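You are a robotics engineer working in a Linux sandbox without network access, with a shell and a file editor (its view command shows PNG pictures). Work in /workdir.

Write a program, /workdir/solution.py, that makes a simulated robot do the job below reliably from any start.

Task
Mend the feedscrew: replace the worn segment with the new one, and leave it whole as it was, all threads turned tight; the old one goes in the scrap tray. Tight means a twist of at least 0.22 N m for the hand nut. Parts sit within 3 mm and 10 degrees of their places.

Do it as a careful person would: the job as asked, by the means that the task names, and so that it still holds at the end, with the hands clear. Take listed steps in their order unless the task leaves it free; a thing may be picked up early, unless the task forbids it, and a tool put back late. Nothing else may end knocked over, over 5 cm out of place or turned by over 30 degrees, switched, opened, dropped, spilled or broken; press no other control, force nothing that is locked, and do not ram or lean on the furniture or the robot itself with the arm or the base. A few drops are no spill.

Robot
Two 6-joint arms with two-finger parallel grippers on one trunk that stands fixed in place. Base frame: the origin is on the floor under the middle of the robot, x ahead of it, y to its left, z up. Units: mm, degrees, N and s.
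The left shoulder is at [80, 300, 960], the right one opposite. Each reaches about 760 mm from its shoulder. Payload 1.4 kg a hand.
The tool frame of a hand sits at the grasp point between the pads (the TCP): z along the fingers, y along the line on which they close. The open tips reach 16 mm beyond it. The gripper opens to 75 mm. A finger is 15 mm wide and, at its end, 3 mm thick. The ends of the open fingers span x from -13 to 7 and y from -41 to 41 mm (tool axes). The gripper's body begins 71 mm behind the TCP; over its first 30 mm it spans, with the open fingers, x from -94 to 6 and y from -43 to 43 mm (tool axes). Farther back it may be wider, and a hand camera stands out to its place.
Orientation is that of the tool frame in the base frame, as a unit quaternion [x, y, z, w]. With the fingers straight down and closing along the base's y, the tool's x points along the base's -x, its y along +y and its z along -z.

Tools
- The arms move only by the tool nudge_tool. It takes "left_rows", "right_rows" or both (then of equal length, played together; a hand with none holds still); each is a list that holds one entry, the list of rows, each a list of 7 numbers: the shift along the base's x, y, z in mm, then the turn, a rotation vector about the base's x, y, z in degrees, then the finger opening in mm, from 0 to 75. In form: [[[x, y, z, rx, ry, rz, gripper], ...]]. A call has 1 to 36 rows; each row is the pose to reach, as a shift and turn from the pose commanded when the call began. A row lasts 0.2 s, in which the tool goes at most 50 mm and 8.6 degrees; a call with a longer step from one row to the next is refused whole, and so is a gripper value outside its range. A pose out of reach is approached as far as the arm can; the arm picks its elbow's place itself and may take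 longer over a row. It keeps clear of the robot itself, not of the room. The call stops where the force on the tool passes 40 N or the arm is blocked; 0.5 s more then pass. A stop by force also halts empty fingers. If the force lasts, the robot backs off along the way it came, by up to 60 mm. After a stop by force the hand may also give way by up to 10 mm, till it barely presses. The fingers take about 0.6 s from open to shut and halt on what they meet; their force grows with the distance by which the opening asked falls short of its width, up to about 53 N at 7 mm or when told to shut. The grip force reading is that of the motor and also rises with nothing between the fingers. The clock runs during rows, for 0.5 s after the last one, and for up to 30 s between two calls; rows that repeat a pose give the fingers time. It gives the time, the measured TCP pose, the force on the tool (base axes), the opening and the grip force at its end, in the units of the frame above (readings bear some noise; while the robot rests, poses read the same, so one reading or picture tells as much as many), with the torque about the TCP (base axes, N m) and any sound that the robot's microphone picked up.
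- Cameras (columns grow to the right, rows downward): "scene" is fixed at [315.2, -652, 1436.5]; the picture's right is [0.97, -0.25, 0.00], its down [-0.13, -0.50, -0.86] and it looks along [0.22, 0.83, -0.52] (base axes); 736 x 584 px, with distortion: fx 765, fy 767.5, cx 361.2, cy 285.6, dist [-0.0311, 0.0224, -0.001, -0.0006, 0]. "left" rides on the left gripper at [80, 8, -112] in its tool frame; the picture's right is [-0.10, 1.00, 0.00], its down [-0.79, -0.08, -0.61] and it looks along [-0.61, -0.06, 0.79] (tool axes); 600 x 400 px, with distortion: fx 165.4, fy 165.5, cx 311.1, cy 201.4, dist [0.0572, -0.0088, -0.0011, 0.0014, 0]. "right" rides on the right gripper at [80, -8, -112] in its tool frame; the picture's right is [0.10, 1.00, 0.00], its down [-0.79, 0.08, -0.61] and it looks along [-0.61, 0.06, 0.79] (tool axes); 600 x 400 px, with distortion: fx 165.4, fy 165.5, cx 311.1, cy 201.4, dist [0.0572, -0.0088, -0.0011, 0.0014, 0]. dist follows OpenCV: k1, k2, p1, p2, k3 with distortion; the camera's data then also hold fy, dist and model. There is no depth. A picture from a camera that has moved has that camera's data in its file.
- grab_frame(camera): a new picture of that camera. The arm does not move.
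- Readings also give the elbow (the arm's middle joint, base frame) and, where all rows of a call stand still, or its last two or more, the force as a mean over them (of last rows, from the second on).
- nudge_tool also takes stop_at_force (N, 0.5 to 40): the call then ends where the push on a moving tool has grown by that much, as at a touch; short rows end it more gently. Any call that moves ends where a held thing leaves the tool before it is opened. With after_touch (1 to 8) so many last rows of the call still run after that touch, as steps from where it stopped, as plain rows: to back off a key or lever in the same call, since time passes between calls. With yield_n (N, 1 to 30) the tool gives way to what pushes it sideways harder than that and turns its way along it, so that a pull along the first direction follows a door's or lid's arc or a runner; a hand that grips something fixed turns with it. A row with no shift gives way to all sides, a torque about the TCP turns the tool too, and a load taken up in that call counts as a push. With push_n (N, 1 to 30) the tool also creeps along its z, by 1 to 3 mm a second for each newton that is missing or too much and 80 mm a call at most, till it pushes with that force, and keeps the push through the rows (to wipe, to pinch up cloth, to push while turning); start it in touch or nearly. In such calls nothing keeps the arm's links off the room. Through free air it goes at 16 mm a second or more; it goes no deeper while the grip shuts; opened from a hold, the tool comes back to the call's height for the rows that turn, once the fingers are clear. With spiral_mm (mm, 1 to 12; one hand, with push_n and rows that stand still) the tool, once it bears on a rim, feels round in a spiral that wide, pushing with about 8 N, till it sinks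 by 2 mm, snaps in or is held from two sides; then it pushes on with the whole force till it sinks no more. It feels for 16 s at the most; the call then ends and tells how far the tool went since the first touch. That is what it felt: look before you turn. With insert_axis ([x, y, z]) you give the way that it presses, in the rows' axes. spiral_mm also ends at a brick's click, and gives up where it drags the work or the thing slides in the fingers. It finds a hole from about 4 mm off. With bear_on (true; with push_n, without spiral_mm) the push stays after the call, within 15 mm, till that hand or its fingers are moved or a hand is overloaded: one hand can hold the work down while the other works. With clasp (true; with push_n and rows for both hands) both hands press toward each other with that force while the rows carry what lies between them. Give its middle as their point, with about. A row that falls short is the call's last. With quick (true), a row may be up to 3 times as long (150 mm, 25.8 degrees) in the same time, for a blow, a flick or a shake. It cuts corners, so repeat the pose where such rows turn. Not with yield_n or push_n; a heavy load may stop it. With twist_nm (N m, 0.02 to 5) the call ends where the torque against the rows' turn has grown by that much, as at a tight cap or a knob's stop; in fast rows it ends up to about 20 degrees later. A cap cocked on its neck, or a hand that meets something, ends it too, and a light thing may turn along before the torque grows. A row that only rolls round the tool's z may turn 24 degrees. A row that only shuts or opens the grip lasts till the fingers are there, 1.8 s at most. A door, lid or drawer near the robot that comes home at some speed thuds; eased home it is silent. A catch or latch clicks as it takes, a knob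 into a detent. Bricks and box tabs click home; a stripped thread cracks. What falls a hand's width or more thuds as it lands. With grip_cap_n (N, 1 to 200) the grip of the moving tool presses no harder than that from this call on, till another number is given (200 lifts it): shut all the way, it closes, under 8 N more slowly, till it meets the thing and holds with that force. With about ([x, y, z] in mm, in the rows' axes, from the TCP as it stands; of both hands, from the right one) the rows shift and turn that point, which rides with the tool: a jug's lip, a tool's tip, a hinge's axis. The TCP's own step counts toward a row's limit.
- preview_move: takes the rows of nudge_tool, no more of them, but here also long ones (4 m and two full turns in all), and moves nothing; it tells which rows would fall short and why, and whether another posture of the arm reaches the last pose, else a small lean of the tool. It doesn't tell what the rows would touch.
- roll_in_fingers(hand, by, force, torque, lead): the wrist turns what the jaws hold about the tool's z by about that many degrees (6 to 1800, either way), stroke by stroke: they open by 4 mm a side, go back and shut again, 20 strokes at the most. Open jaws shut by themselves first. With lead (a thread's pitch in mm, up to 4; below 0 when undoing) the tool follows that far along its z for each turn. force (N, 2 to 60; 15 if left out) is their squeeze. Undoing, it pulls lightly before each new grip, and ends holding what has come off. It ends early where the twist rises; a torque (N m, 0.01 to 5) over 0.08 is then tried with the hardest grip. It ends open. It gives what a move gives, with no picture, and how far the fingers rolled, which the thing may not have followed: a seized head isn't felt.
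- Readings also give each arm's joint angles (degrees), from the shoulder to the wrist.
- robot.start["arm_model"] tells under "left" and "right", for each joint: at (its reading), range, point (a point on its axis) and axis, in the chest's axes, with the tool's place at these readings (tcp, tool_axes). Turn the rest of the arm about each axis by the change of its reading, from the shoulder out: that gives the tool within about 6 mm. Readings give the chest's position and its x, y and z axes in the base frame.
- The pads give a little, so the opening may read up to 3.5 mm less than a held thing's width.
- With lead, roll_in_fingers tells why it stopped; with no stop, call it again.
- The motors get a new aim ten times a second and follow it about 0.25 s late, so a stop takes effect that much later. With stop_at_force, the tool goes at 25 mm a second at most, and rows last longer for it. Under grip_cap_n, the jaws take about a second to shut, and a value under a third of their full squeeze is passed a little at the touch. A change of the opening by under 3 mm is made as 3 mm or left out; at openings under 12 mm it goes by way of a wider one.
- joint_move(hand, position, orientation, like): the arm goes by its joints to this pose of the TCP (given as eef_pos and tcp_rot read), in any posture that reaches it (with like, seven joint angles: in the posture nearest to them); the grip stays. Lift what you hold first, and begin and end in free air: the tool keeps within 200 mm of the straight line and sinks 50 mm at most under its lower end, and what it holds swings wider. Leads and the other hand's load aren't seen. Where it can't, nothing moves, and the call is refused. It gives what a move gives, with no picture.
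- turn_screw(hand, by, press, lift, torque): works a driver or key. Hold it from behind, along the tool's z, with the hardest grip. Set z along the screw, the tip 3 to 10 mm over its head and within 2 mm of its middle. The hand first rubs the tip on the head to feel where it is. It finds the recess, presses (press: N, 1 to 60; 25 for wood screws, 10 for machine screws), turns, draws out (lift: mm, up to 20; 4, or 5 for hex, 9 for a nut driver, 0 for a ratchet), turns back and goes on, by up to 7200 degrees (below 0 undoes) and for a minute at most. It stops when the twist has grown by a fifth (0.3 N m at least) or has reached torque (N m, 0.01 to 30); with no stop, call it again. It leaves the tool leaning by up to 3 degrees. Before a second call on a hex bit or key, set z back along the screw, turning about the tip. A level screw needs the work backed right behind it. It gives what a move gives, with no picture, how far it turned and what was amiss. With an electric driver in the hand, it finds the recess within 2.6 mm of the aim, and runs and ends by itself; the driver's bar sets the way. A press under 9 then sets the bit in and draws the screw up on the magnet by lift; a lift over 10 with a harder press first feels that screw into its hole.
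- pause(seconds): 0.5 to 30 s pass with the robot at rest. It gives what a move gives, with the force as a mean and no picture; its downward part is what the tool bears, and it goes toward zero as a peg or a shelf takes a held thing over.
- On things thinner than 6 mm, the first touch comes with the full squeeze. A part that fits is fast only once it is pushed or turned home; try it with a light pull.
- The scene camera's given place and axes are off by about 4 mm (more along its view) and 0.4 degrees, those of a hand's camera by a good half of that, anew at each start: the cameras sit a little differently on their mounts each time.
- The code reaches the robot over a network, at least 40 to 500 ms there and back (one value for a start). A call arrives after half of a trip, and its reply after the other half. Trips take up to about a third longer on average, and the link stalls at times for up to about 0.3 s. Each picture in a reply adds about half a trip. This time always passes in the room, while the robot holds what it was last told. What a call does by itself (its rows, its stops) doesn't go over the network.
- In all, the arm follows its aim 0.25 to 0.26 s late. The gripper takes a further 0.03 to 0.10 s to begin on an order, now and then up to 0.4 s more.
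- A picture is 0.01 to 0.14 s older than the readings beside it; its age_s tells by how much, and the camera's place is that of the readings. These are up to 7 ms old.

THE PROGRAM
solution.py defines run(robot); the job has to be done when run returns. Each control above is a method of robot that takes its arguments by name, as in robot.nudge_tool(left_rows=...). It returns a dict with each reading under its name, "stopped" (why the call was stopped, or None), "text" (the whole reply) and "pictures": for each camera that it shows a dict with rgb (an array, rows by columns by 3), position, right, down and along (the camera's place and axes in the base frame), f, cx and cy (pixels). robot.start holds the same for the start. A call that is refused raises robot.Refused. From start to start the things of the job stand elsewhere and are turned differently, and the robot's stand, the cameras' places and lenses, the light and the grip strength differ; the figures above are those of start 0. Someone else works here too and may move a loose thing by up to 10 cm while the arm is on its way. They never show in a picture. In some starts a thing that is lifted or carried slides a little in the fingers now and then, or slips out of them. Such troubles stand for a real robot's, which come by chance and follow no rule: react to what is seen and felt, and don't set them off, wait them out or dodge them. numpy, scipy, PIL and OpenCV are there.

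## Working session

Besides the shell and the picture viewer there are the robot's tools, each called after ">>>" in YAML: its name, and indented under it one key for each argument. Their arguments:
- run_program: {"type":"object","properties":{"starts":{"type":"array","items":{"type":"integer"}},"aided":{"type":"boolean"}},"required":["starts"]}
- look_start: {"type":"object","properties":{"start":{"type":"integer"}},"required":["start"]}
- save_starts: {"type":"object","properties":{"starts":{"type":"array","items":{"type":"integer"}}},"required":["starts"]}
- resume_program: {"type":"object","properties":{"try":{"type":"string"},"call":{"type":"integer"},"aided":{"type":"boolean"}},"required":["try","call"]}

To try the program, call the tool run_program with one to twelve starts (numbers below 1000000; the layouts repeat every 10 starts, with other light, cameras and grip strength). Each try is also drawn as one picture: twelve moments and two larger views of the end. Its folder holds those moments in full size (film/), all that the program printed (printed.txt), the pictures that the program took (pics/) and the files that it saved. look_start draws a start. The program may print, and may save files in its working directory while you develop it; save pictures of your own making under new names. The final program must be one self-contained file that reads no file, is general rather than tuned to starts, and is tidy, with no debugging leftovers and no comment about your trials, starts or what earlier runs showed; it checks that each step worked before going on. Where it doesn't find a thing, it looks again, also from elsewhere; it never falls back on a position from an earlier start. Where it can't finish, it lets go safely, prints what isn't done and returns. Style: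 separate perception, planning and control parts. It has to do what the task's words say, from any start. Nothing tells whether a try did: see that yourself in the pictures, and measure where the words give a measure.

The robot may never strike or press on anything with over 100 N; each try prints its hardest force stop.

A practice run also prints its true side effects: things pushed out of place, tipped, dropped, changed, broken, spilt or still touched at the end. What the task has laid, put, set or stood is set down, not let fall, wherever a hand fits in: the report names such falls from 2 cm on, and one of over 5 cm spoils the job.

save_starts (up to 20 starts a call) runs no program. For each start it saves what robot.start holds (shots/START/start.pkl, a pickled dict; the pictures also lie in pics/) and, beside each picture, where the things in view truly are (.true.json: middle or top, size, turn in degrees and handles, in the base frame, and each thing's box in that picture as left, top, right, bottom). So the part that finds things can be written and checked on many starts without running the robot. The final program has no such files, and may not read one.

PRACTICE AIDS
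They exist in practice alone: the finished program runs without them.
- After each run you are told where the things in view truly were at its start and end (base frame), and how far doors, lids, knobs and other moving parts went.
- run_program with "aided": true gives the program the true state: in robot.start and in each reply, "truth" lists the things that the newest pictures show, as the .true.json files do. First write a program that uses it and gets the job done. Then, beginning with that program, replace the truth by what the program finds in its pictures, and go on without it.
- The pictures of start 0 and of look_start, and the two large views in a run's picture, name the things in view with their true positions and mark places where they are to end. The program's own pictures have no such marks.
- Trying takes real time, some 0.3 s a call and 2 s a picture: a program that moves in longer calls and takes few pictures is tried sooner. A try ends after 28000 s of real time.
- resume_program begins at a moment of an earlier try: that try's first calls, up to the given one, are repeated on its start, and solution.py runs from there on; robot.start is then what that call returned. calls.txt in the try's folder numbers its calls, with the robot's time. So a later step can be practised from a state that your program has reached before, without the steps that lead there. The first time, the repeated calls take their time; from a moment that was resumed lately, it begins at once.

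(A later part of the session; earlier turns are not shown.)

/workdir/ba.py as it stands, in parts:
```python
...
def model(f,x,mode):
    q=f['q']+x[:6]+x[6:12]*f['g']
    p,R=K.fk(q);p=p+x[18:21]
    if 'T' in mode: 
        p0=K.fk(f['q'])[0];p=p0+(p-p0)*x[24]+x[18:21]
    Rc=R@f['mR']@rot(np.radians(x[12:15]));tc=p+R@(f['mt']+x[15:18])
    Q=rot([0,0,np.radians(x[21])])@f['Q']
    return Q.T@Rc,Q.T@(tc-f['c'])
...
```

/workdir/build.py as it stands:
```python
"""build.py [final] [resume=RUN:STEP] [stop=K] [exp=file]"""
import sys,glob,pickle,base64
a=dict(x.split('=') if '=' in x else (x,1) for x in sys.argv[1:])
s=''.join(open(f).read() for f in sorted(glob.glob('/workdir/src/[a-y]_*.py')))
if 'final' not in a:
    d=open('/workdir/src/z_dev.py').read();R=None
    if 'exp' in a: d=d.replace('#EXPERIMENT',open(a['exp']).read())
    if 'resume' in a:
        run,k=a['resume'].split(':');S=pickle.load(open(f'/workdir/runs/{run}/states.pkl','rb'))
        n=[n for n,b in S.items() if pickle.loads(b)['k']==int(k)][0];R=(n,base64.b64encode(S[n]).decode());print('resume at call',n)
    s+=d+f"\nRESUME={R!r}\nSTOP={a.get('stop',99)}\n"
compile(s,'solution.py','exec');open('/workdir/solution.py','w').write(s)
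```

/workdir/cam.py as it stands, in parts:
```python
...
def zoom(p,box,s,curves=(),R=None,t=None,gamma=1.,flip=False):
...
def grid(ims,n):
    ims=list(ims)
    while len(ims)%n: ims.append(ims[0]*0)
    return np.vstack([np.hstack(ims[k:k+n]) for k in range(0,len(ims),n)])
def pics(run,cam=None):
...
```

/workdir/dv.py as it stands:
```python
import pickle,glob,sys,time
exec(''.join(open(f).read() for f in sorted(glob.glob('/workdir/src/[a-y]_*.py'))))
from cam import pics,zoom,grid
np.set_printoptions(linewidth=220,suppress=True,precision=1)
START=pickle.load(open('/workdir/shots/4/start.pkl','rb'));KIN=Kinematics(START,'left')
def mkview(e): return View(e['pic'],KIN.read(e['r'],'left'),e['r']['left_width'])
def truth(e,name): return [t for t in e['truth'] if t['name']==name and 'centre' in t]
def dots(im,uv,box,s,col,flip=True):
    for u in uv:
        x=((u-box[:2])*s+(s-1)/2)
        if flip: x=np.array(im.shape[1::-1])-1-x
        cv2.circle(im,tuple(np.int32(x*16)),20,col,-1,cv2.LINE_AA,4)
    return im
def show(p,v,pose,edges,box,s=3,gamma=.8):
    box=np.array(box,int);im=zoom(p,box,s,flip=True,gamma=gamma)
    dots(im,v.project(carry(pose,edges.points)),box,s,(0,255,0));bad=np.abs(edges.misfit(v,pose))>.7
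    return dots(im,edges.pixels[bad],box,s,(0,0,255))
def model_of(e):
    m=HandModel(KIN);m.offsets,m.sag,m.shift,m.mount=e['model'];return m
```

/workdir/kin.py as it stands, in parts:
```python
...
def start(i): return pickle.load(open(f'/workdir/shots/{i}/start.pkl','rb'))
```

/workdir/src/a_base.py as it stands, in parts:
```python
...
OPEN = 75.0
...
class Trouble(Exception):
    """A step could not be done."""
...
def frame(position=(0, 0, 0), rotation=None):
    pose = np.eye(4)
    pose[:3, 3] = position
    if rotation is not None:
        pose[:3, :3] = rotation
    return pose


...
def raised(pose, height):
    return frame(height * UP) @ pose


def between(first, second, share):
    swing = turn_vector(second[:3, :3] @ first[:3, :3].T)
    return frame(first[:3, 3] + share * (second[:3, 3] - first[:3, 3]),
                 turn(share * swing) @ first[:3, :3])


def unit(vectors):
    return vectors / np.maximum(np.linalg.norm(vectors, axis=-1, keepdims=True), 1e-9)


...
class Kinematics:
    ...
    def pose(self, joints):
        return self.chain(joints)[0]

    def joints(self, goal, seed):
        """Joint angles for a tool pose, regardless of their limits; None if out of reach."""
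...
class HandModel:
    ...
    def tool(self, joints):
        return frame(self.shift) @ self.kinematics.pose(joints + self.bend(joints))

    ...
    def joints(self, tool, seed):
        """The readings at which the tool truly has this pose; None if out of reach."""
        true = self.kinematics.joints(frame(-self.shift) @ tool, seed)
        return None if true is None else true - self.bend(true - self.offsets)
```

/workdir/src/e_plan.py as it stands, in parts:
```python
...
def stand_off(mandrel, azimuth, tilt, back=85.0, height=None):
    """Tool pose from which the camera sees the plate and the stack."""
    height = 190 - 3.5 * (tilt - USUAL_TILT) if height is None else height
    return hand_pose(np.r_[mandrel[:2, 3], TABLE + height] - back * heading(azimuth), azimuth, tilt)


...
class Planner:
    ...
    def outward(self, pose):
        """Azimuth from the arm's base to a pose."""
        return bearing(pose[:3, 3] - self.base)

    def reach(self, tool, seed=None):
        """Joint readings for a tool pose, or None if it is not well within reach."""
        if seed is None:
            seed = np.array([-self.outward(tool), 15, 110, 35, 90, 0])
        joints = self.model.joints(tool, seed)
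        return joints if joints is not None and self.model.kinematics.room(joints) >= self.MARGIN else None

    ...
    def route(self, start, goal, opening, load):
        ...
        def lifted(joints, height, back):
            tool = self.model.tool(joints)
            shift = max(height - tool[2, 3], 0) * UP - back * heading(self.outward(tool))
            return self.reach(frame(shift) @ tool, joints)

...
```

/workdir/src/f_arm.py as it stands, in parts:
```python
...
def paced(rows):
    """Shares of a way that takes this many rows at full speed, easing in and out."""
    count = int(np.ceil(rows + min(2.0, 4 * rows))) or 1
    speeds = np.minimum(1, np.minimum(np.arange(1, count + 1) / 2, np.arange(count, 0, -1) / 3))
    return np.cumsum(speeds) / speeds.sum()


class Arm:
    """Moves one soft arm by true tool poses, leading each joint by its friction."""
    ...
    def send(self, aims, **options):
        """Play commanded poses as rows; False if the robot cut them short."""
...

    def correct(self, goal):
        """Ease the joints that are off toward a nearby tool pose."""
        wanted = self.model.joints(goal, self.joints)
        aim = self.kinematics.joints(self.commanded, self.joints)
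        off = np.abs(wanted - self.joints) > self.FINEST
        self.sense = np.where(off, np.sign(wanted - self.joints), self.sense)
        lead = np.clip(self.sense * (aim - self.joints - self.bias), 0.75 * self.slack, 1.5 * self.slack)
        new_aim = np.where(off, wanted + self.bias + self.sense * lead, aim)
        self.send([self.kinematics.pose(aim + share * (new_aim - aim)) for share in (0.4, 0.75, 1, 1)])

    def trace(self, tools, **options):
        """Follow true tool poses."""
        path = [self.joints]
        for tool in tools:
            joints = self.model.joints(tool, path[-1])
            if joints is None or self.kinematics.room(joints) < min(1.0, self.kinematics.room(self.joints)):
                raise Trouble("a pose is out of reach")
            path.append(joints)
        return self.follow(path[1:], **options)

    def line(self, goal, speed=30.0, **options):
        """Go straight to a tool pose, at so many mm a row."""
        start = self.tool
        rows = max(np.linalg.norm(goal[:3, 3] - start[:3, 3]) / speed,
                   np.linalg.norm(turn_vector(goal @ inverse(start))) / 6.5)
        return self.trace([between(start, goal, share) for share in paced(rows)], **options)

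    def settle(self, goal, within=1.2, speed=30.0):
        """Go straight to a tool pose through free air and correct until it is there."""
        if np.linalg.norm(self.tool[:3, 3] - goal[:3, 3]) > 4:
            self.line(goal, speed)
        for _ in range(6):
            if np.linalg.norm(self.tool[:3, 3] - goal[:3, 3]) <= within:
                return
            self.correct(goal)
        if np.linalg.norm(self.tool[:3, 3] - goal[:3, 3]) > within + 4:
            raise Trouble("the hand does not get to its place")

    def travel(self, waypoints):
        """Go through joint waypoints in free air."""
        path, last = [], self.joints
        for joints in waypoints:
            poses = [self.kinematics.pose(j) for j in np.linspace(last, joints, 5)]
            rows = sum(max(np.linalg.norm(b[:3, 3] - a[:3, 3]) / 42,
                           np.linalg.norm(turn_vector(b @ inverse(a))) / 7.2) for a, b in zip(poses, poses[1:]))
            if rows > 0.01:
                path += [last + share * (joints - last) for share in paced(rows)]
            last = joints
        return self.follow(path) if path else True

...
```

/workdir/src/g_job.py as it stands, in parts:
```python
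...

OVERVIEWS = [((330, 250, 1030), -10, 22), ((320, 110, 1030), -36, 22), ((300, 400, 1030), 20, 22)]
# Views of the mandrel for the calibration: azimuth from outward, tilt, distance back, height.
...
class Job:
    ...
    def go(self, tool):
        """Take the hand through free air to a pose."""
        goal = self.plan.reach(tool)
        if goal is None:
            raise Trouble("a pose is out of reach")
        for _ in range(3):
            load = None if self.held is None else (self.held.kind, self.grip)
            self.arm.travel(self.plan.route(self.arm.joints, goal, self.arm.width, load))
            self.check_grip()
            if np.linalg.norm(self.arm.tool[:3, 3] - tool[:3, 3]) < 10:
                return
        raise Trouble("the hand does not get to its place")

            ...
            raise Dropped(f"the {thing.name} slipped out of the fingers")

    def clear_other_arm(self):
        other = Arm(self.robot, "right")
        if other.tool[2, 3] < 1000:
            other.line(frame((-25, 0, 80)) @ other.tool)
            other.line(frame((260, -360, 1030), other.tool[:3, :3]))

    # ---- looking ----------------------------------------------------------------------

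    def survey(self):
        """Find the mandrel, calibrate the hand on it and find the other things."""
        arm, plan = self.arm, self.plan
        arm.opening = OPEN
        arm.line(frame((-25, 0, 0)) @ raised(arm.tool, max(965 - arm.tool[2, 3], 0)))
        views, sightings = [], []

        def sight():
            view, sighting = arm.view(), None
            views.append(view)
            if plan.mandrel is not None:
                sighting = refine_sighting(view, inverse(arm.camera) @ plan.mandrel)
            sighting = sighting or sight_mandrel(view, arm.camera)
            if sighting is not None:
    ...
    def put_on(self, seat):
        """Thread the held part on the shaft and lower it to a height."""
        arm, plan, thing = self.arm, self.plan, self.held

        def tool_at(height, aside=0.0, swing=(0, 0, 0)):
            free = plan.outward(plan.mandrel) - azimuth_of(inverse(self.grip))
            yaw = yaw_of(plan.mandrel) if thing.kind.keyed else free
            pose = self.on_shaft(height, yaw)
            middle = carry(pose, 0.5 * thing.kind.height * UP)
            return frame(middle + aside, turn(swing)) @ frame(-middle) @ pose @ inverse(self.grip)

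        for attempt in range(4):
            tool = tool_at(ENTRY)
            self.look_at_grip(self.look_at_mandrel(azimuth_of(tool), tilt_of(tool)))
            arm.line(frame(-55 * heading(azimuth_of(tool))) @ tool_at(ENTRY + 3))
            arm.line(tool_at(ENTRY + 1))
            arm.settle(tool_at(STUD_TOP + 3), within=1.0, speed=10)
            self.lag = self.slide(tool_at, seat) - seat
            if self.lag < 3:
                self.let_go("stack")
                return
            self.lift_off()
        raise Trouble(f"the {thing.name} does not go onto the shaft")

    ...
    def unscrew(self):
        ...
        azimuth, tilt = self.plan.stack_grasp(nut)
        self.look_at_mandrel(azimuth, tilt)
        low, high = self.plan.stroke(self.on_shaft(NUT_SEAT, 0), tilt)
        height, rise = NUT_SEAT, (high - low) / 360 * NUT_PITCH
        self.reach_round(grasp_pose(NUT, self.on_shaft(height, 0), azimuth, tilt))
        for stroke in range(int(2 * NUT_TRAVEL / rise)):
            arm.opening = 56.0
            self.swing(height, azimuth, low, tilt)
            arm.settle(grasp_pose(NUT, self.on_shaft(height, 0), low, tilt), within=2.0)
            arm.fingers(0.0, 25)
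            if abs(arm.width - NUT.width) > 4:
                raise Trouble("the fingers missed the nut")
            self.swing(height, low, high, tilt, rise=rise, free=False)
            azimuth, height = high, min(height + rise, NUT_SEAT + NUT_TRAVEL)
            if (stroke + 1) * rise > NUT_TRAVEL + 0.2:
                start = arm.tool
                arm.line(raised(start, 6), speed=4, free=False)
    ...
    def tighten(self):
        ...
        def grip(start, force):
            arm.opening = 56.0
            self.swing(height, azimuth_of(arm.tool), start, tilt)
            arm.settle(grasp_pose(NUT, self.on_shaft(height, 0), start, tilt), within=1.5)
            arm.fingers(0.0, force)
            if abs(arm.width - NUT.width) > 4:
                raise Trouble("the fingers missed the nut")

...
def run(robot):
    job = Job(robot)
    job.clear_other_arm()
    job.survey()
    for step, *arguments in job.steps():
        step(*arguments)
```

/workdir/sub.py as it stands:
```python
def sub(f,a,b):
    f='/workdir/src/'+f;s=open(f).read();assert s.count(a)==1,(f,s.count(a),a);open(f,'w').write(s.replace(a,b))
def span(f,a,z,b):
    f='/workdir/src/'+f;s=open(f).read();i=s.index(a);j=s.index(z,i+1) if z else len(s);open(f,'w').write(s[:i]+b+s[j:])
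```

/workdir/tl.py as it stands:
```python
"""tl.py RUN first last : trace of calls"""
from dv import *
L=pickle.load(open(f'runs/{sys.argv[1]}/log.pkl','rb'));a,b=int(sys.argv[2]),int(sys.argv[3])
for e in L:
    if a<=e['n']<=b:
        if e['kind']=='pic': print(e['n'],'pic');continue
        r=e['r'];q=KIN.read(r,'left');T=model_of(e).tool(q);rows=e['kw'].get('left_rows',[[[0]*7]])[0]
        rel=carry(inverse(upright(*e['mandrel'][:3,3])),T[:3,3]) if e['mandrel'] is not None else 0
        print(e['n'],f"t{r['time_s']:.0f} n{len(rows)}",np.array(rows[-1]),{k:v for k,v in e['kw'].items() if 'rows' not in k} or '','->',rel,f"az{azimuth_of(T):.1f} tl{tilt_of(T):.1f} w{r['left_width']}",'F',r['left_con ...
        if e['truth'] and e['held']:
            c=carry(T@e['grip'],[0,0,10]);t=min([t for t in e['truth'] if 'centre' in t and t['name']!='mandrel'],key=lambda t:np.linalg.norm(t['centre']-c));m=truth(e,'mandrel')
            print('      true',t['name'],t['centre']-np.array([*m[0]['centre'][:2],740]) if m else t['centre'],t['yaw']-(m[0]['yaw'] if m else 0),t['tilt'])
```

```bash
cd /workdir; python tl.py 023_start20 338 354 | cut -c1-175; python tl.py 023_start14 176 183| cut -c1-150
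```

```text
338 t822 n11 [ 6.1 -8.3 -7.3 -2.7  1.  59.6 56. ]  -> [ -1.7  -3.3 188.7] az50.9 tl35.2 w56.0 F [-4.5, 3.1, -0.6] Mz -0.07 
339 t824 n4 [-0.9  0.3 -2.   0.1  0.5 -0.  56. ]  -> [ -1.7  -3.6 188.3] az51.1 tl35.0 w56.0 F [-3.9, 1.3, -0.6] Mz -0.06 
340 t826 n4 [ 1.6 -0.5  7.3 -0.5 -1.8 -0.  56. ]  -> [ -0.9  -3.9 189.3] az51.3 tl35.2 w56.0 F [2.6, -1.5, 0.7] Mz -0.01 
341 t827 n4 [-0.   0.  -1.3 -0.9 -0.   0.  56. ]  -> [ -2.9  -2.8 183.9] az51.3 tl35.1 w56.0 F [4.4, -2.7, 0.9] Mz 0.0 
342 t829 n4 [-0.2 -0.5  7.9 -0.2  0.1 -0.1 56. ]  -> [ -1.2  -3.4 188.9] az51.3 tl35.0 w56.0 F [-0.9, 0.0, -1.9] Mz 0.02 
343 t831 n4 [-0.1 -2.2 -4.6 -0.  -0.1 -0.3 56. ]  -> [ -1.5  -5.  188.9] az51.1 tl34.9 w56.0 F [4.5, -1.4, 1.0] Mz -0.02 
344 t832 n4 [-0.2  5.1 -1.8  0.9 -0.   0.6 56. ]  -> [ -3.   -2.7 185.1] az51.3 tl34.9 w56.0 F [3.5, -1.6, 0.6] Mz 0.02 
345 t835 n2 [0. 0. 0. 0. 0. 0. 0.] {'grip_cap_n': 20} -> [ -1.7  -3.9 185.3] az51.3 tl35.2 w37.1 F [0.0, 0.3, 0.4] Mz 0.06 
346 t842 n19 [  -3.4   10.1   -8.6    6.    -0.8 -120.5    0. ] {'twist_nm': 0.25} -> [ -0.8   2.8 184. ] az-68.6 tl34.7 w37.0 F [-5.1, -1.3, -0.4] Mz 0.07 
347 t844 n2 [ 0.  0.  0.  0.  0.  0. 56.]  -> [ -0.4   2.2 184.3] az-68.5 tl34.8 w56.0 F [0.2, 0.5, 0.1] Mz 0.01 
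348 t849 n19 [  3.1 -12.3   2.3  -4.    1.2 120.4  56. ]  -> [ -1.9  -3.7 187.8] az51.1 tl35.3 w56.0 F [-9.0, 3.9, -2.0] Mz -0.06 
349 t851 n4 [ 0.9 -0.2  5.  -1.3 -1.3  0.  56. ]  -> [ -1.1  -3.5 188.2] az51.5 tl35.0 w56.0 F [2.3, -0.8, 1.8] Mz -0.01 
350 t852 n4 [-1.4  0.6 -1.8  0.3  0.4 -0.5 56. ]  -> [ -2.8  -3.  184.6] az51.1 tl35.0 w56.0 F [2.6, -0.8, -0.1] Mz 0.05 
351 t854 n4 [ 0.8 -0.2  7.2 -0.  -0.1 -0.  56. ]  -> [ -1.5  -3.3 188.1] az51.1 tl35.1 w56.0 F [-1.0, 0.7, -1.8] Mz 0.02 
352 t856 n4 [-4.5  1.3 -5.8  0.3  1.  -0.  56. ]  -> [ -2.8  -2.7 188. ] az51.0 tl34.9 w56.0 F [3.0, -1.7, 0.0] Mz 0.05 
353 t858 n4 [ 2.5 -2.7 -1.2 -0.2 -0.7 -0.2 56. ]  -> [ -3.9  -3.6 184.6] az50.9 tl34.7 w56.0 F [4.3, -1.7, 1.5] Mz 0.02 
354 t859 n4 [ 6.7  0.1  9.5  0.2 -1.7  0.2 56. ]  -> [  1.3  -5.3 191.7] az51.1 tl35.3 w56.0 F [-0.9, -0.2, -0.9] Mz -0.01 
176 t394 n7 [ 45.1 -16.2 -93.1  -0.5  -0.2  -1.2  75. ]  -> [-39.6  12.2 106.8] az-18.1 tl35.5 w74.5 F [-3.2, -0.1, 1.0] Mz 0.04 
177 t396 n6 [32.2 -7.5 -2.9  0.9  1.4  1.2 75. ]  -> [ -2.8   1.9 107.2] az-17.7 tl35.5 w74.5 F [-4.1, 1.4, 0.1] Mz -0.01 
178 t398 n4 [-2.2 -3.6 -2.2  0.2  0.5 -0.5 75. ]  -> [ -3.7   0.5 106.3] az-17.6 tl34.9 w74.5 F [-3.1, 0.7, 0.1] Mz -0.07 
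179 t399 n4 [-0.5  0.9 -4.2 -0.9 -0.3 -0.1 75. ]  -> [ -3.3   1.4 103.1] az-17.6 tl34.8 w74.5 F [-3.1, 0.1, 1.3] Mz -0.01 
180 t400 n4 [ 2.  -1.8 12.4  0.2 -1.6  0.  75. ]  -> [ -3.2   0.3 104.1] az-17.6 tl35.0 w74.5 F [3.1, -0.4, -1.5] Mz -0.02 
181 t402 n4 [-3.9  5.4 -1.   0.7  1.  -0.1 75. ]  -> [ -4.1   2.6 103. ] az-17.5 tl34.7 w74.5 F [3.6, -0.9, -0.6] Mz 0.02 
182 t403 n4 [-0.5 -3.5  2.1 -0.1 -0.3 -0.4 75. ]  -> [ -5.4   1.1 103.7] az-17.9 tl34.6 w74.5 F [2.9, -1.2, -1.6] Mz 0.04 
183 t404 n4 [13.  -0.5  9.8 -0.8 -2.5  0.4 75. ]  -> [  0.1   1.8 110.2] az-17.6 tl35.8 w74.5 F [0.0, -1.0, -1.4] Mz 0.03 
```

```bash
cd /workdir; cat > x1.py <<'E'
def experiment(job):
    np.set_printoptions(precision=1)
    arm=job.arm;K=arm.kinematics;rng=np.random.default_rng(1)
    home=stand_off(job.plan.mandrel,job.plan.outward(job.plan.mandrel),35,100)
    job.go(home)
    def err(g): return np.linalg.norm(arm.tool[:3,3]-g[:3,3])
    def dither(g,amps,rep):
        w=arm.model.joints(g,arm.joints);pat=np.array([1,1,-1,1,1,1.])
        arm.send([K.pose(w+arm.bias+pat*arm.slack*a*(-1)**k) for k,a in enumerate(amps) for _ in range(rep)]+[K.pose(w+arm.bias)])
    def again(g,d,sp):
        arm.trace([between(arm.tool,raised(g,d),s) for s in (.5,1)]+[raised(g,d*(1-s)) for s in paced(d/sp)])
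    for name,f in [('corr',arm.correct),('dith1',lambda g:dither(g,[1.6,1.45,1.3,1.15,1,.85,.7,.5],1)),('dith2',lambda g:dither(g,[1.6,1.4,1.2,1,.8,.6],2)),('again',lambda g:again(g,7,3))]:
        E=[]
        for k in range(8):
            g=frame(unit(rng.normal(size=3))*rng.uniform(12,22))@home
            arm.line(g,12);row=[err(g)]
            for _ in range(2): f(g);row.append(err(g))
            E.append(row)
        print(name,*np.array(E).T)
    print(arm.bias.round(2).tolist(),arm.slack.round(2).tolist())
    return True
E
python build.py resume=023_start20:1 exp=x1.py
```

```text
resume at call 23
```

>>> resume_program:
  try: "023_start20"
  call: 22
  aided: false

```text
start 20: the program ran to its end; ended at 278 s after 97 calls; force stops 0; side effects: none; picture: runs/024_start20/film.png
truly, at the start (base frame, mm): mandrel middle [530.0, 226.0, 826.0], turned -134.0 degrees; segment middle [530.0, 226.0, 782.0], turned -134.0 degrees; segment middle [516.0, 381.0, 754.0], turned -58.0 degrees; segment middle [530.0, 226.0, 839.0], turned -134.0 degrees; segment middle [530.0, 226.0, 867.0], turned -134.0 degrees; end collar middle [530.0, 226.0, 889.0], turned -134.0 degrees; hand nut middle [530.0, 226.0, 909.0], turned -134.0 degrees; worn segment middle [530.0, 226.0, 810.0], turned -134.0 degrees; scrap tray top [606.0, -64.0, 744.0], turned -53.0 degrees; lab beaker middle [550.0, -460.0, 917.0], turned -90.0 degrees; green plug middle [707.0, 435.0, 747.0], turned -180.0 degrees; yellow plug middle [749.0, 427.0, 747.0], turned 0.0 degrees; scrap tray middle [606.0, -64.0, 754.0], turned -53.0 degrees; top left counter drawer middle [622.0, -520.0, 744.0], slid to 0.0 (shut 0.0, open 445.0); lab bottle middle [720.0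, -350.0, 938.0], turned -90.0 degrees; cap middle [720.0, -350.0, 999.0], turned -90.0 degrees
truly, at the end (base frame, mm): mandrel middle [530.0, 226.0, 826.0], turned -134.0 degrees; segment middle [530.0, 226.0, 782.0], turned -134.0 degrees; segment middle [516.0, 381.0, 754.0], turned -58.0 degrees; segment middle [530.0, 226.0, 839.0], turned -134.0 degrees; segment middle [530.0, 226.0, 867.0], turned -134.0 degrees; end collar middle [530.0, 226.0, 889.0], turned -134.0 degrees; hand nut middle [530.0, 226.0, 909.0], turned -134.0 degrees; worn segment middle [530.0, 226.0, 810.0], turned -134.0 degrees; scrap tray top [606.0, -64.0, 744.0], turned -53.0 degrees; lab beaker middle [550.0, -460.0, 917.0], turned -90.0 degrees; green plug middle [707.0, 435.0, 747.0], turned -180.0 degrees; scrap tray middle [606.0, -64.0, 754.0], turned -53.0 degrees; yellow plug middle [749.0, 427.0, 747.0], turned 0.0 degrees; leaflet middle [856.0, 151.0, 873.0], turned -90.0 degrees
truly, parts that move: top left counter drawer slides from 0 (shut) to 445 (open) mm: 0 at the start, 0 to 0 on the way, 0 at the end
corr [0.2 1.7 0.6 1.1 2.6 2.5 0.3 1.5] [0.4 0.8 1.7 2.  1.9 1.1 1.5 1.2] [0.3 0.5 0.7 0.8 0.5 0.6 3.  1.8]
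dith1 [1.2 3.  1.8 0.2 0.5 0.6 1.4 1.2] [0.8 0.9 1.6 1.  0.7 2.3 1.  0.6] [0.8 1.2 0.4 0.7 0.8 1.9 0.6 0.6]
dith2 [1.2 1.2 0.4 1.  1.  0.6 2.4 2.3] [0.8 0.5 0.7 1.2 1.5 0.3 0.8 0.9] [1.1 0.4 1.3 2.1 0.9 2.3 1.3 1.3]
again [0.4 1.1 0.8 1.6 0.7 0.8 1.1 0.8] [0.7 1.7 1.3 1.1 1.3 1.  0.8 0.7] [1.8 1.2 0.8 0.8 0.9 1.7 0.7 0.9]
[-0.07, -0.09, -0.05, -0.11, -0.09, -0.04] [0.23, 0.7, 0.61, 0.7, 0.51, 0.41]
120@278 end cpu 1
```

```bash
cd /workdir; python - <<'E'
from sub import *
span('f_arm.py',"    def correct(","    def trace(",'''    def shake_to(self, goal):
        """Bring the joints to a nearby tool pose by a fading shake that loosens their friction."""
        middle = self.model.joints(goal, self.joints) + self.bias
        swing = self.slack * [1, 1, -1, 1, 1, 1]
        sizes = (1.6, -1.45, 1.3, -1.15, 1.0, -0.85, 0.7, -0.5, 0.0)
        self.sense = np.zeros(6)
        self.send([self.kinematics.pose(middle + size * swing) for size in sizes])

''')
span('f_arm.py',"    def settle(","    def travel(",'''    def off_by(self, goal):
        return np.linalg.norm(self.tool[:3, 3] - goal[:3, 3])

    def settle(self, goal, within=1.6, speed=30.0):
        """Go straight to a tool pose through free air and correct until it is there."""
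        if self.off_by(goal) > 5:
            self.line(goal, speed)
        for _ in range(3):
            if within < self.off_by(goal) < 8:
                self.shake_to(goal)
        if self.off_by(goal) >= 8:
            raise Trouble("the hand does not get to its place")

''')
span('f_arm.py',"    FINEST","    ROW_MM,","")
sub('g_job.py',"np.linalg.norm(self.arm.tool[:3, 3] - tool[:3, 3]) < 10","self.arm.off_by(tool) < 10")
sub('g_job.py',"start, tilt), within=1.5)","start, tilt), within=2.5)")
sub('g_job.py',"low, tilt), within=2.0)","low, tilt), within=2.5)")
sub('g_job.py',"within=1.0, speed=10","within=1.3, speed=10")
E
cat > t2.py <<'E'
from dv import *
import json
for k in range(20):
    s=pickle.load(open(f'shots/{k}/start.pkl','rb'))
    print(k,np.int32(s['left_eef_pos']),np.int32(s['left_joint angles'])[[0,1,3,4]],np.int32(s['right_eef_pos']),np.int32(s['right_joint angles'])[[0,1,3,4]])
print(KIN.limits.T)
E
python t2.py
```

```text
0 [400 299 884] [ 0 26 93 59] [ 306 -303  884] [  0   7 118  53]
1 [390 298 891] [ 0 26 92 62] [ 309 -304  884] [  0   7 118  52]
2 [ 307  300 1033] [ 0  4 87 87] [ 237 -463 1034] [-36   1  90  87]
3 [401 299 888] [ 0 26 93 59] [ 382 -222  886] [11 26 93 60]
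4 [398 304 886] [ 0 26 93 59] [ 389 -221  885] [11 26 93 59]
5 [399 296 885] [ 0 26 93 59] [ 307 -297  884] [  0   7 118  53]
6 [ 306  299 1032] [ 0  4 87 87] [ 244 -470 1034] [-36   1  90  85]
7 [ 306  303 1032] [ 0  4 87 87] [ 240 -460 1033] [-35   1  90  87]
8 [398 302 884] [ 0 26 93 59] [ 307 -303  884] [  0   7 118  53]
9 [399 299 886] [ 0 26 93 59] [ 390 -224  885] [11 26 93 59]
10 [400 300 884] [ 0 26 93 59] [ 306 -303  883] [  0   7 118  53]
11 [391 302 889] [ 0 26 92 62] [ 309 -303  884] [  0   7 118  52]
12 [ 307  299 1033] [ 0  4 87 87] [ 237 -463 1034] [-36   1  90  87]
13 [401 300 887] [ 0 26 93 59] [ 381 -223  887] [11 26 94 61]
14 [398 299 886] [ 0 26 93 59] [ 390 -224  885] [11 26 94 59]
15 [398 300 885] [ 0 26 93 59] [ 307 -298  884] [  0   7 118  53]
16 [ 306  300 1031] [ 0  4 87 87] [ 245 -468 1033] [-36   1  90  85]
17 [ 306  298 1033] [ 0  4 87 87] [ 237 -464 1034] [-36   1  90  87]
18 [398 302 884] [ 0 26 93 59] [ 307 -300  884] [  0   7 118  53]
19 [399 299 886] [ 0 26 93 59] [ 391 -224  885] [11 26 93 59]
[[-148.  -88.   12.  -88.    2. -118.]
 [ 173.  118.  175.   88.  178.  118.]]
```

```bash
cd /workdir; python - <<'E'
from sub import *
sub('e_plan.py',"            return self.reach(frame(shift) @ tool, joints)","            return self.reach(frame(shift) @ tool, joints) if shift.any() else joints")
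span('g_job.py',"    def clear_other_arm(","    # ---- looking",'''    def raise_arms(self):
        """Draw both hands up and back, clear of the bench."""
        for arm in (Arm(self.robot, "right"), self.arm):
            arm.opening = OPEN
            if arm.tool[2, 3] < 1000:
                arm.travel([RAISED_JOINTS])

''')
span('g_job.py',"        arm.opening = OPEN\n        arm.line(frame((-25, 0, 0))","        views, sightings","")
sub('g_job.py',"OVERVIEWS = ","RAISED_JOINTS = np.array([0.0, 0, 92, 80, 90, 0])\nOVERVIEWS = ")
sub('g_job.py',"job.clear_other_arm()","job.raise_arms()")
sub('z_dev.py',"job.clear_other_arm()","job.raise_arms()")
E
cat > t2.py <<'E'
from dv import *
for q0 in ([0,26,93,59,90,0],[0,7,118,53,90,0]):
    print([np.int32(KIN.pose(q)[:3,3]).tolist() for q in np.linspace(q0,RAISED_JOINTS,5)])
ims=[]
for run,n in (('023_start25',198),('023_start28',195),('023_start29',190),('013_start21',188)):
    e={e['n']:e for e in pics(run)}[n];ims.append(zoom(e['pic'],(150,60,470,300),1,flip=True))
cv2.imwrite('v/a.png',grid(ims,4))
E
python t2.py
```

```text
[[403, 299, 889], [388, 299, 929], [368, 299, 966], [344, 299, 1000], [316, 299, 1031]]
[[311, 299, 888], [320, 299, 923], [324, 299, 959], [323, 299, 995], [316, 299, 1031]]
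```

```bash
cd /workdir; wc -l src/*; cat src/a_base.py src/b_view.py
```

```text
  221 src/a_base.py
  158 src/b_view.py
  221 src/c_parts.py
  212 src/d_mandrel.py
  276 src/e_plan.py
  150 src/f_arm.py
  420 src/g_job.py
   82 src/z_dev.py
 1740 total
"""Replace the worn segment of a feedscrew that stands on its mandrel.

The left arm does the job with its fingers tilted outward. It first calibrates itself on
the mandrel, then unscrews the hand nut, lays the parts above the worn segment on the
table, puts the worn one in the scrap tray, stacks everything again and tightens the nut.

Units are mm, degrees, N and s. A pose is a 4 x 4 matrix in the base frame. A part's own
frame sits in the middle of its underside, with x toward its white dot.
"""
import copy
import itertools
from dataclasses import dataclass

import cv2
import numpy as np
from scipy.ndimage import gaussian_filter1d, map_coordinates
from scipy.spatial.transform import Rotation

# ======================================================================================
# Dimensions and geometry
# ======================================================================================

TABLE = 740.0                 # height of the bench
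PLATE_HALF, PLATE_TOP = 65.0, 16.8
STACK_FOOT, SHOULDER, STUD_TOP = 28.0, 155.0, 172.0     # over the mandrel's underside
SEGMENTS, SEGMENT_HEIGHT = 4, 28.3
COLLAR_HEIGHT = 16.0
COLLAR_SEAT = STACK_FOOT + SEGMENTS * SEGMENT_HEIGHT
NUT_SEAT = COLLAR_SEAT + COLLAR_HEIGHT
NUT_TRAVEL, NUT_PITCH = 8.0, 1.25       # the thread, from tight to loose
DOT_RADIUS = 13.0
TRAY_HALF, TRAY_FLOOR, TRAY_RIM = (60.0, 50.0), 4.0, 27.5
OPEN = 75.0
UP = np.array([0.0, 0.0, 1.0])


class Trouble(Exception):
    """A step could not be done."""


def turn(vector):
    """Rotation matrix of a rotation vector in degrees."""
    return cv2.Rodrigues(np.radians(np.asarray(vector, float)))[0]


def turn_vector(matrix):
    return np.degrees(Rotation.from_matrix(matrix[:3, :3]).as_rotvec())


def frame(position=(0, 0, 0), rotation=None):
    pose = np.eye(4)
    pose[:3, 3] = position
    if rotation is not None:
        pose[:3, :3] = rotation
    return pose


def upright(x, y, z, yaw=0.0):
    return frame((x, y, z), turn((0, 0, yaw)))


def nudge(six):
    """Pose of a shift (first three numbers) and a turn (last three)."""
    return frame(six[:3], turn(six[3:]))


def inverse(pose):
    return frame(-pose[:3, :3].T @ pose[:3, 3], pose[:3, :3].T)


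def carry(pose, points):
    return np.asarray(points, float) @ pose[:3, :3].T + pose[:3, 3]


def raised(pose, height):
    return frame(height * UP) @ pose


def between(first, second, share):
    swing = turn_vector(second[:3, :3] @ first[:3, :3].T)
    return frame(first[:3, 3] + share * (second[:3, 3] - first[:3, 3]),
                 turn(share * swing) @ first[:3, :3])


def unit(vectors):
    return vectors / np.maximum(np.linalg.norm(vectors, axis=-1, keepdims=True), 1e-9)


def heading(azimuth):
    return np.array([np.cos(np.radians(azimuth)), np.sin(np.radians(azimuth)), 0.0])


def bearing(vector):
    return np.degrees(np.arctan2(vector[1], vector[0]))


def wrap(angle):
    return (angle + 180.0) % 360.0 - 180.0


def yaw_of(pose):
    return bearing(pose[:3, 0])


def lean_of(pose):
    return np.degrees(np.arccos(np.clip(pose[2, 2], -1, 1)))


def apart(first, second):
    """Distance of two poses along the table."""
    return np.linalg.norm(first[:2, 3] - second[:2, 3])


def hand_pose(position, azimuth, tilt):
    """Tool pose with the fingers tilted from straight down toward an azimuth."""
    return frame(position, turn((0, 0, azimuth)) @ turn((0, -tilt, 0)) @ np.diag([-1.0, 1, -1]))


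def azimuth_of(tool):
    return bearing(tool[:3, 1]) - 90.0


def solve(residuals, spread, guess=None, noise=1.0, outlier=np.inf, steps=4):
    """Robust least squares with a zero-mean prior; gives the optimum and its information."""
    spread = np.asarray(spread, float)
    x = np.zeros(len(spread)) if guess is None else np.array(guess, float)
    for _ in range(steps):
        r = residuals(x)
        slope = np.array([residuals(x + step) - r for step in 0.01 * np.eye(len(x))]).T / 0.01
        weight = 1 / (1 + (r / outlier) ** 2) / noise ** 2
        information = slope.T @ (weight[:, None] * slope) + np.diag(spread ** -2.0)
        x -= np.linalg.solve(information, slope.T @ (weight * r) + x / spread ** 2)
    return x, information


class Kinematics:
    """The arm as its motors read it."""

    JOINTS = [0, 1, 3, 4, 5, 6]
    LEAST_ELBOW = 12.0

    def __init__(self, start, hand):
        model = start["arm_model"][hand]
        chest = frame(start["chest position"], np.array(start["chest axes"]).T)
        self.home = np.array(model["at"])[self.JOINTS]
        self.limits = np.array(model["range"], float)[self.JOINTS]
        self.limits[2, 0] = max(self.limits[2, 0], self.LEAST_ELBOW)
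        self.points = carry(chest, np.array(model["point"])[self.JOINTS])
        self.axes = unit(np.array(model["axis"])[self.JOINTS] @ chest[:3, :3].T)
        tool_axes = chest[:3, :3] @ np.array(model["tool_axes"]).T
        self.tool = frame(carry(chest, model["tcp"]), Rotation.from_matrix(tool_axes).as_matrix())

    def chain(self, joints):
        """Tool pose, and a point on each joint's axis with its direction."""
        rotation, shift, points, axes = np.eye(3), np.zeros(3), [], []
        for point, axis, angle in zip(self.points, self.axes, joints - self.home):
            points.append(rotation @ point + shift)
            axes.append(rotation @ axis)
            rotation = rotation @ turn(axis * angle)
            shift = points[-1] - rotation @ point
        return frame(shift, rotation) @ self.tool, np.array(points), np.array(axes)

    def pose(self, joints):
        return self.chain(joints)[0]

    def joints(self, goal, seed):
        """Joint angles for a tool pose, regardless of their limits; None if out of reach."""
        joints = np.array(seed, float)
        for _ in range(30):
            tool, points, axes = self.chain(joints)
            swing = cv2.Rodrigues(goal[:3, :3] @ tool[:3, :3].T)[0].ravel()
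            error = np.r_[goal[:3, 3] - tool[:3, 3], 200 * swing]
            if error @ error < 1e-3:
                return joints
            slope = np.vstack([np.cross(axes, tool[:3, 3] - points).T, 200 * axes.T])
            step = np.degrees(np.linalg.solve(slope.T @ slope + 9 * np.eye(6), slope.T @ error))
            joints += step * min(1.0, 25 / np.abs(step).max())
            joints[2] = max(joints[2], 0.5 * self.LEAST_ELBOW)
        return None

    def room(self, joints):
        """How far the joints are from their nearest limit."""
        return min((joints - self.limits[:, 0]).min(), (self.limits[:, 1] - joints).min())

    def read(self, reply, hand):
        """Joint angles of a reply, refined by its finer reading of the tool pose."""
        rough = np.array(reply[hand + "_joint angles"])[self.JOINTS]
        rotation = Rotation.from_quat(reply[hand + "_tcp_rot"]).as_matrix()
        fine = self.joints(frame(reply[hand + "_eef_pos"], rotation), rough)
        return rough if fine is None else fine


class HandModel:
    """Where the tool and its camera truly are, given the joint readings."""

    MOUNT = frame((79.6, 8.2, -111.5), turn((-28.46, -31.34, 91.75)))
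    SAG_ARMS = np.array([np.inf, 400, 400, 100, 100, np.inf])
    USUAL_SAG = np.array([0, 0.25, 0.6, 0.6, 0.5, 0])

    def __init__(self, kinematics):
        self.kinematics = kinematics
        self.offsets, self.sag = np.zeros(6), np.zeros(6)
        self.shift = np.zeros(3)
        self.mount = self.MOUNT

    def bend(self, joints):
        """True joint angles less their readings: an offset and a sag under the hand's weight."""
        tool, points, axes = self.kinematics.chain(joints)
        moments = (np.cross(carry(tool, (0, 0, -150)) - points, -UP) * axes).sum(1)
        return self.offsets + self.sag * moments / self.SAG_ARMS

    def tool(self, joints):
        return frame(self.shift) @ self.kinematics.pose(joints + self.bend(joints))

    def camera(self, joints):
        return self.tool(joints) @ self.mount

    def joints(self, tool, seed):
        """The readings at which the tool truly has this pose; None if out of reach."""
        true = self.kinematics.joints(frame(-self.shift) @ tool, seed)
        return None if true is None else true - self.bend(true - self.offsets)


# ======================================================================================
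# Perception: pictures, shapes and edge fitting
# ======================================================================================

class View:
    """A picture of the hand camera, with the readings at which it was taken."""

    def __init__(self, picture, joints, opening):
        self.joints, self.opening = joints, opening
        self.focal = np.array([picture["f"], picture.get("fy", picture["f"])], float)
        self.centre = np.array([picture["cx"], picture["cy"]], float)
        self.distortion = np.array(picture.get("dist", [0] * 5), float)
        red, green, blue = cv2.split(cv2.GaussianBlur(picture["rgb"].astype(np.float32), (0, 0), 0.7))
        self.size = np.array(red.shape[::-1])
        self.light = (red + green + blue) / 3
        self.blue = blue - (red + green) / 2
        self.orange = red - (green + blue) / 2
        self.cool = np.log((blue + 8) / ((red + green) / 2 + 8))
        self.red = np.log((red + 8) / ((green + blue) / 2 + 8))

    @staticmethod
    def blend(views):
        """One view in which only what rides with the camera stays dark."""
        blended = copy.copy(views[0])
        blended.light = np.percentile([view.light for view in views], 65, axis=0)
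        return blended

    def project(self, points):
        """Pixels of points in the camera's frame."""
        depth = np.maximum(points[..., 2], 1.0)
        x, y = np.clip(points[..., 0] / depth, -2, 2), np.clip(points[..., 1] / depth, -2, 2)
        k1, k2, p1, p2, k3 = self.distortion
        r2 = x * x + y * y
        near = np.minimum(r2, 5.0)
        gain = 1 + near * (k1 + near * (k2 + near * k3))
        flat = np.stack([x * gain + 2 * p1 * x * y + p2 * (r2 + 2 * x * x),
                         y * gain + p1 * (r2 + 2 * y * y) + 2 * p2 * x * y], -1)
        return flat * self.focal + self.centre

    def rays(self, pixels):
        """Directions of pixels in the camera's frame, of unit depth."""
        flat = ((np.asarray(pixels, float) - self.centre) / self.focal).reshape(-1, 1, 2)
        flat = cv2.undistortPointsIter(flat, np.eye(3), self.distortion, None, None, (3, 40, 1e-8))
        return np.c_[flat.reshape(-1, 2), np.ones(len(flat))]

    def on_level(self, camera, pixels, height):
        """Where the rays of pixels meet a level plane; far away if they do not."""
        rays = self.rays(pixels) @ camera[:3, :3].T
        return camera[:3, 3] + rays * ((height - camera[2, 3]) / np.minimum(rays[:, 2], -1e-3))[:, None]

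    def shows(self, pixels, border=3):
        return ((pixels >= border) & (pixels < self.size - border - 1)).all(-1)


def sample(image, pixels):
    return map_coordinates(image, [pixels[..., 1], pixels[..., 0]], order=1, mode="nearest")


def blobs(mask):
    """Middle and area of each connected part of a mask."""
    _, _, stats, middles = cv2.connectedComponentsWithStats(mask.astype(np.uint8))
    return list(zip(middles[1:], stats[1:, cv2.CC_STAT_AREA]))


@dataclass
class Edges:
    """Points of a model, the pixels at which their edges were seen, and the normals there."""

    points: np.ndarray
    pixels: np.ndarray
    normals: np.ndarray

    def __add__(self, other):
        return Edges(*(np.vstack(pair) for pair in zip(vars(self).values(), vars(other).values())))

    def __len__(self):
        return len(self.points)

    def only(self, keep):
        return Edges(self.points[keep], self.pixels[keep], self.normals[keep])

    def misfit(self, view, pose):
        """Distances in pixels, with the model at a pose in the camera's frame."""
        return ((view.project(carry(pose, self.points)) - self.pixels) * self.normals).sum(1)

    def agreeing(self, view, pose, within=0.7):
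        return int((np.abs(self.misfit(view, pose)) < within).sum())

    def snapped(self, view, image, reach, least, most=np.inf, either=False):
        """Move each pixel along its normal to the steepest fall of the image."""
        kept = self.only(view.shows(self.pixels))
        steps = np.arange(-reach - 3, reach + 3.01, 0.5)
        line = kept.pixels[:, None] + steps[:, None] * kept.normals[:, None]
        side = (kept.normals[:, ::-1] * [-1, 1])[:, None]
        profile = sum(sample(image, line + k * side) for k in (-1, 0, 1)) / 3
        fall = -2 * gaussian_filter1d(profile, 1.6, axis=1, order=1)
        fall = np.abs(fall) if either else fall
        best = fall[:, 6:-6].argmax(1) + 6
        before, peak, after = (fall[np.arange(len(best)), best + k] for k in (-1, 0, 1))
        fraction = 0.5 * (before - after) / np.minimum(before - 2 * peak + after, -1e-9)
        offset = steps[best] + 0.5 * np.clip(fraction, -1, 1)
        found = Edges(kept.points, kept.pixels + offset[:, None] * kept.normals, kept.normals)
        return found.only((peak >= np.maximum(before, after)) & (peak > least) & (peak < most))


def line_edges(view, pose, points, along, outward):
    """Expected edges of model lines, given their direction and their outer side."""
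    pixels = view.project(carry(pose, points))
    normals = unit(view.project(carry(pose, points + along)) - pixels)[:, ::-1] * [-1, 1]
    outer = view.project(carry(pose, points + outward)) - pixels
    return Edges(points, pixels, normals * np.sign((outer * normals).sum(1))[:, None])


def ring_edges(view, pose, radius, height, count):
    """Expected edges of a level circle round the model's axis."""
    outward = np.array([heading(a) for a in np.arange(count) * 360.0 / count])
    return line_edges(view, pose, radius * outward + height * UP, 0.1 * np.cross(UP, outward), outward)


def slices(radius_at, bottom, top, levels):
    """A solid as level slices, from its radius at an angle and a height."""
    angle, height = np.meshgrid(np.linspace(0, 2 * np.pi, 72, endpoint=False),
                                np.linspace(bottom, top, levels))
    radius = radius_at(angle, height)
    return np.stack([radius * np.cos(angle), radius * np.sin(angle), height], -1)


def outline(view, pose, solid, count):
    """Expected edges along the silhouette of a sliced solid."""
    zoom = 8
    in_camera = carry(pose, solid)
    pixels = view.project(in_camera)
    corner = pixels.min((0, 1)) - 2
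    zoom = min(zoom, 900 / np.ptp(pixels, axis=(0, 1)).max())
    drawn = np.round((pixels - corner) * zoom).astype(np.int32)
    canvas = np.zeros(drawn.max((0, 1))[::-1] + 4, np.uint8)
    for lower, upper in zip(drawn, drawn[1:]):
        cv2.fillConvexPoly(canvas, cv2.convexHull(np.vstack([lower, upper])), 1)
    contour = max(cv2.findContours(canvas, cv2.RETR_EXTERNAL, cv2.CHAIN_APPROX_NONE)[0], key=len)[:, 0]
    smooth = gaussian_filter1d(contour.astype(float), 3, axis=0, mode="wrap") / zoom + corner
    along = gaussian_filter1d(contour.astype(float), 8, axis=0, order=1, mode="wrap")
    picked = np.linspace(0, len(contour), count, endpoint=False).astype(int)
    edge, normals = smooth[picked], unit(along[picked])[:, ::-1] * [-1, 1]
    nearest = np.linalg.norm(pixels.reshape(-1, 2) - edge[:, None], axis=2).argmin(1)
    depth = in_camera.reshape(-1, 3)[nearest, 2]
    return Edges(carry(inverse(pose), view.rays(edge) * depth[:, None]), edge, normals)


def track(view, pose_at, spread, find_edges, reaches, guess=None, noise=0.5):
    """Fit a model to its edges, searched ever closer; gives parameters, information and edges."""
    x = np.zeros(len(spread)) if guess is None else guess
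    for reach in reaches:
        edges = find_edges(view, pose_at(x), reach)
        x, information = solve(lambda x: edges.misfit(view, pose_at(x)), spread, x,
                               noise * max(1, reach / 3), max(0.4, reach / 4), steps=3)
    return x, information, edges
```

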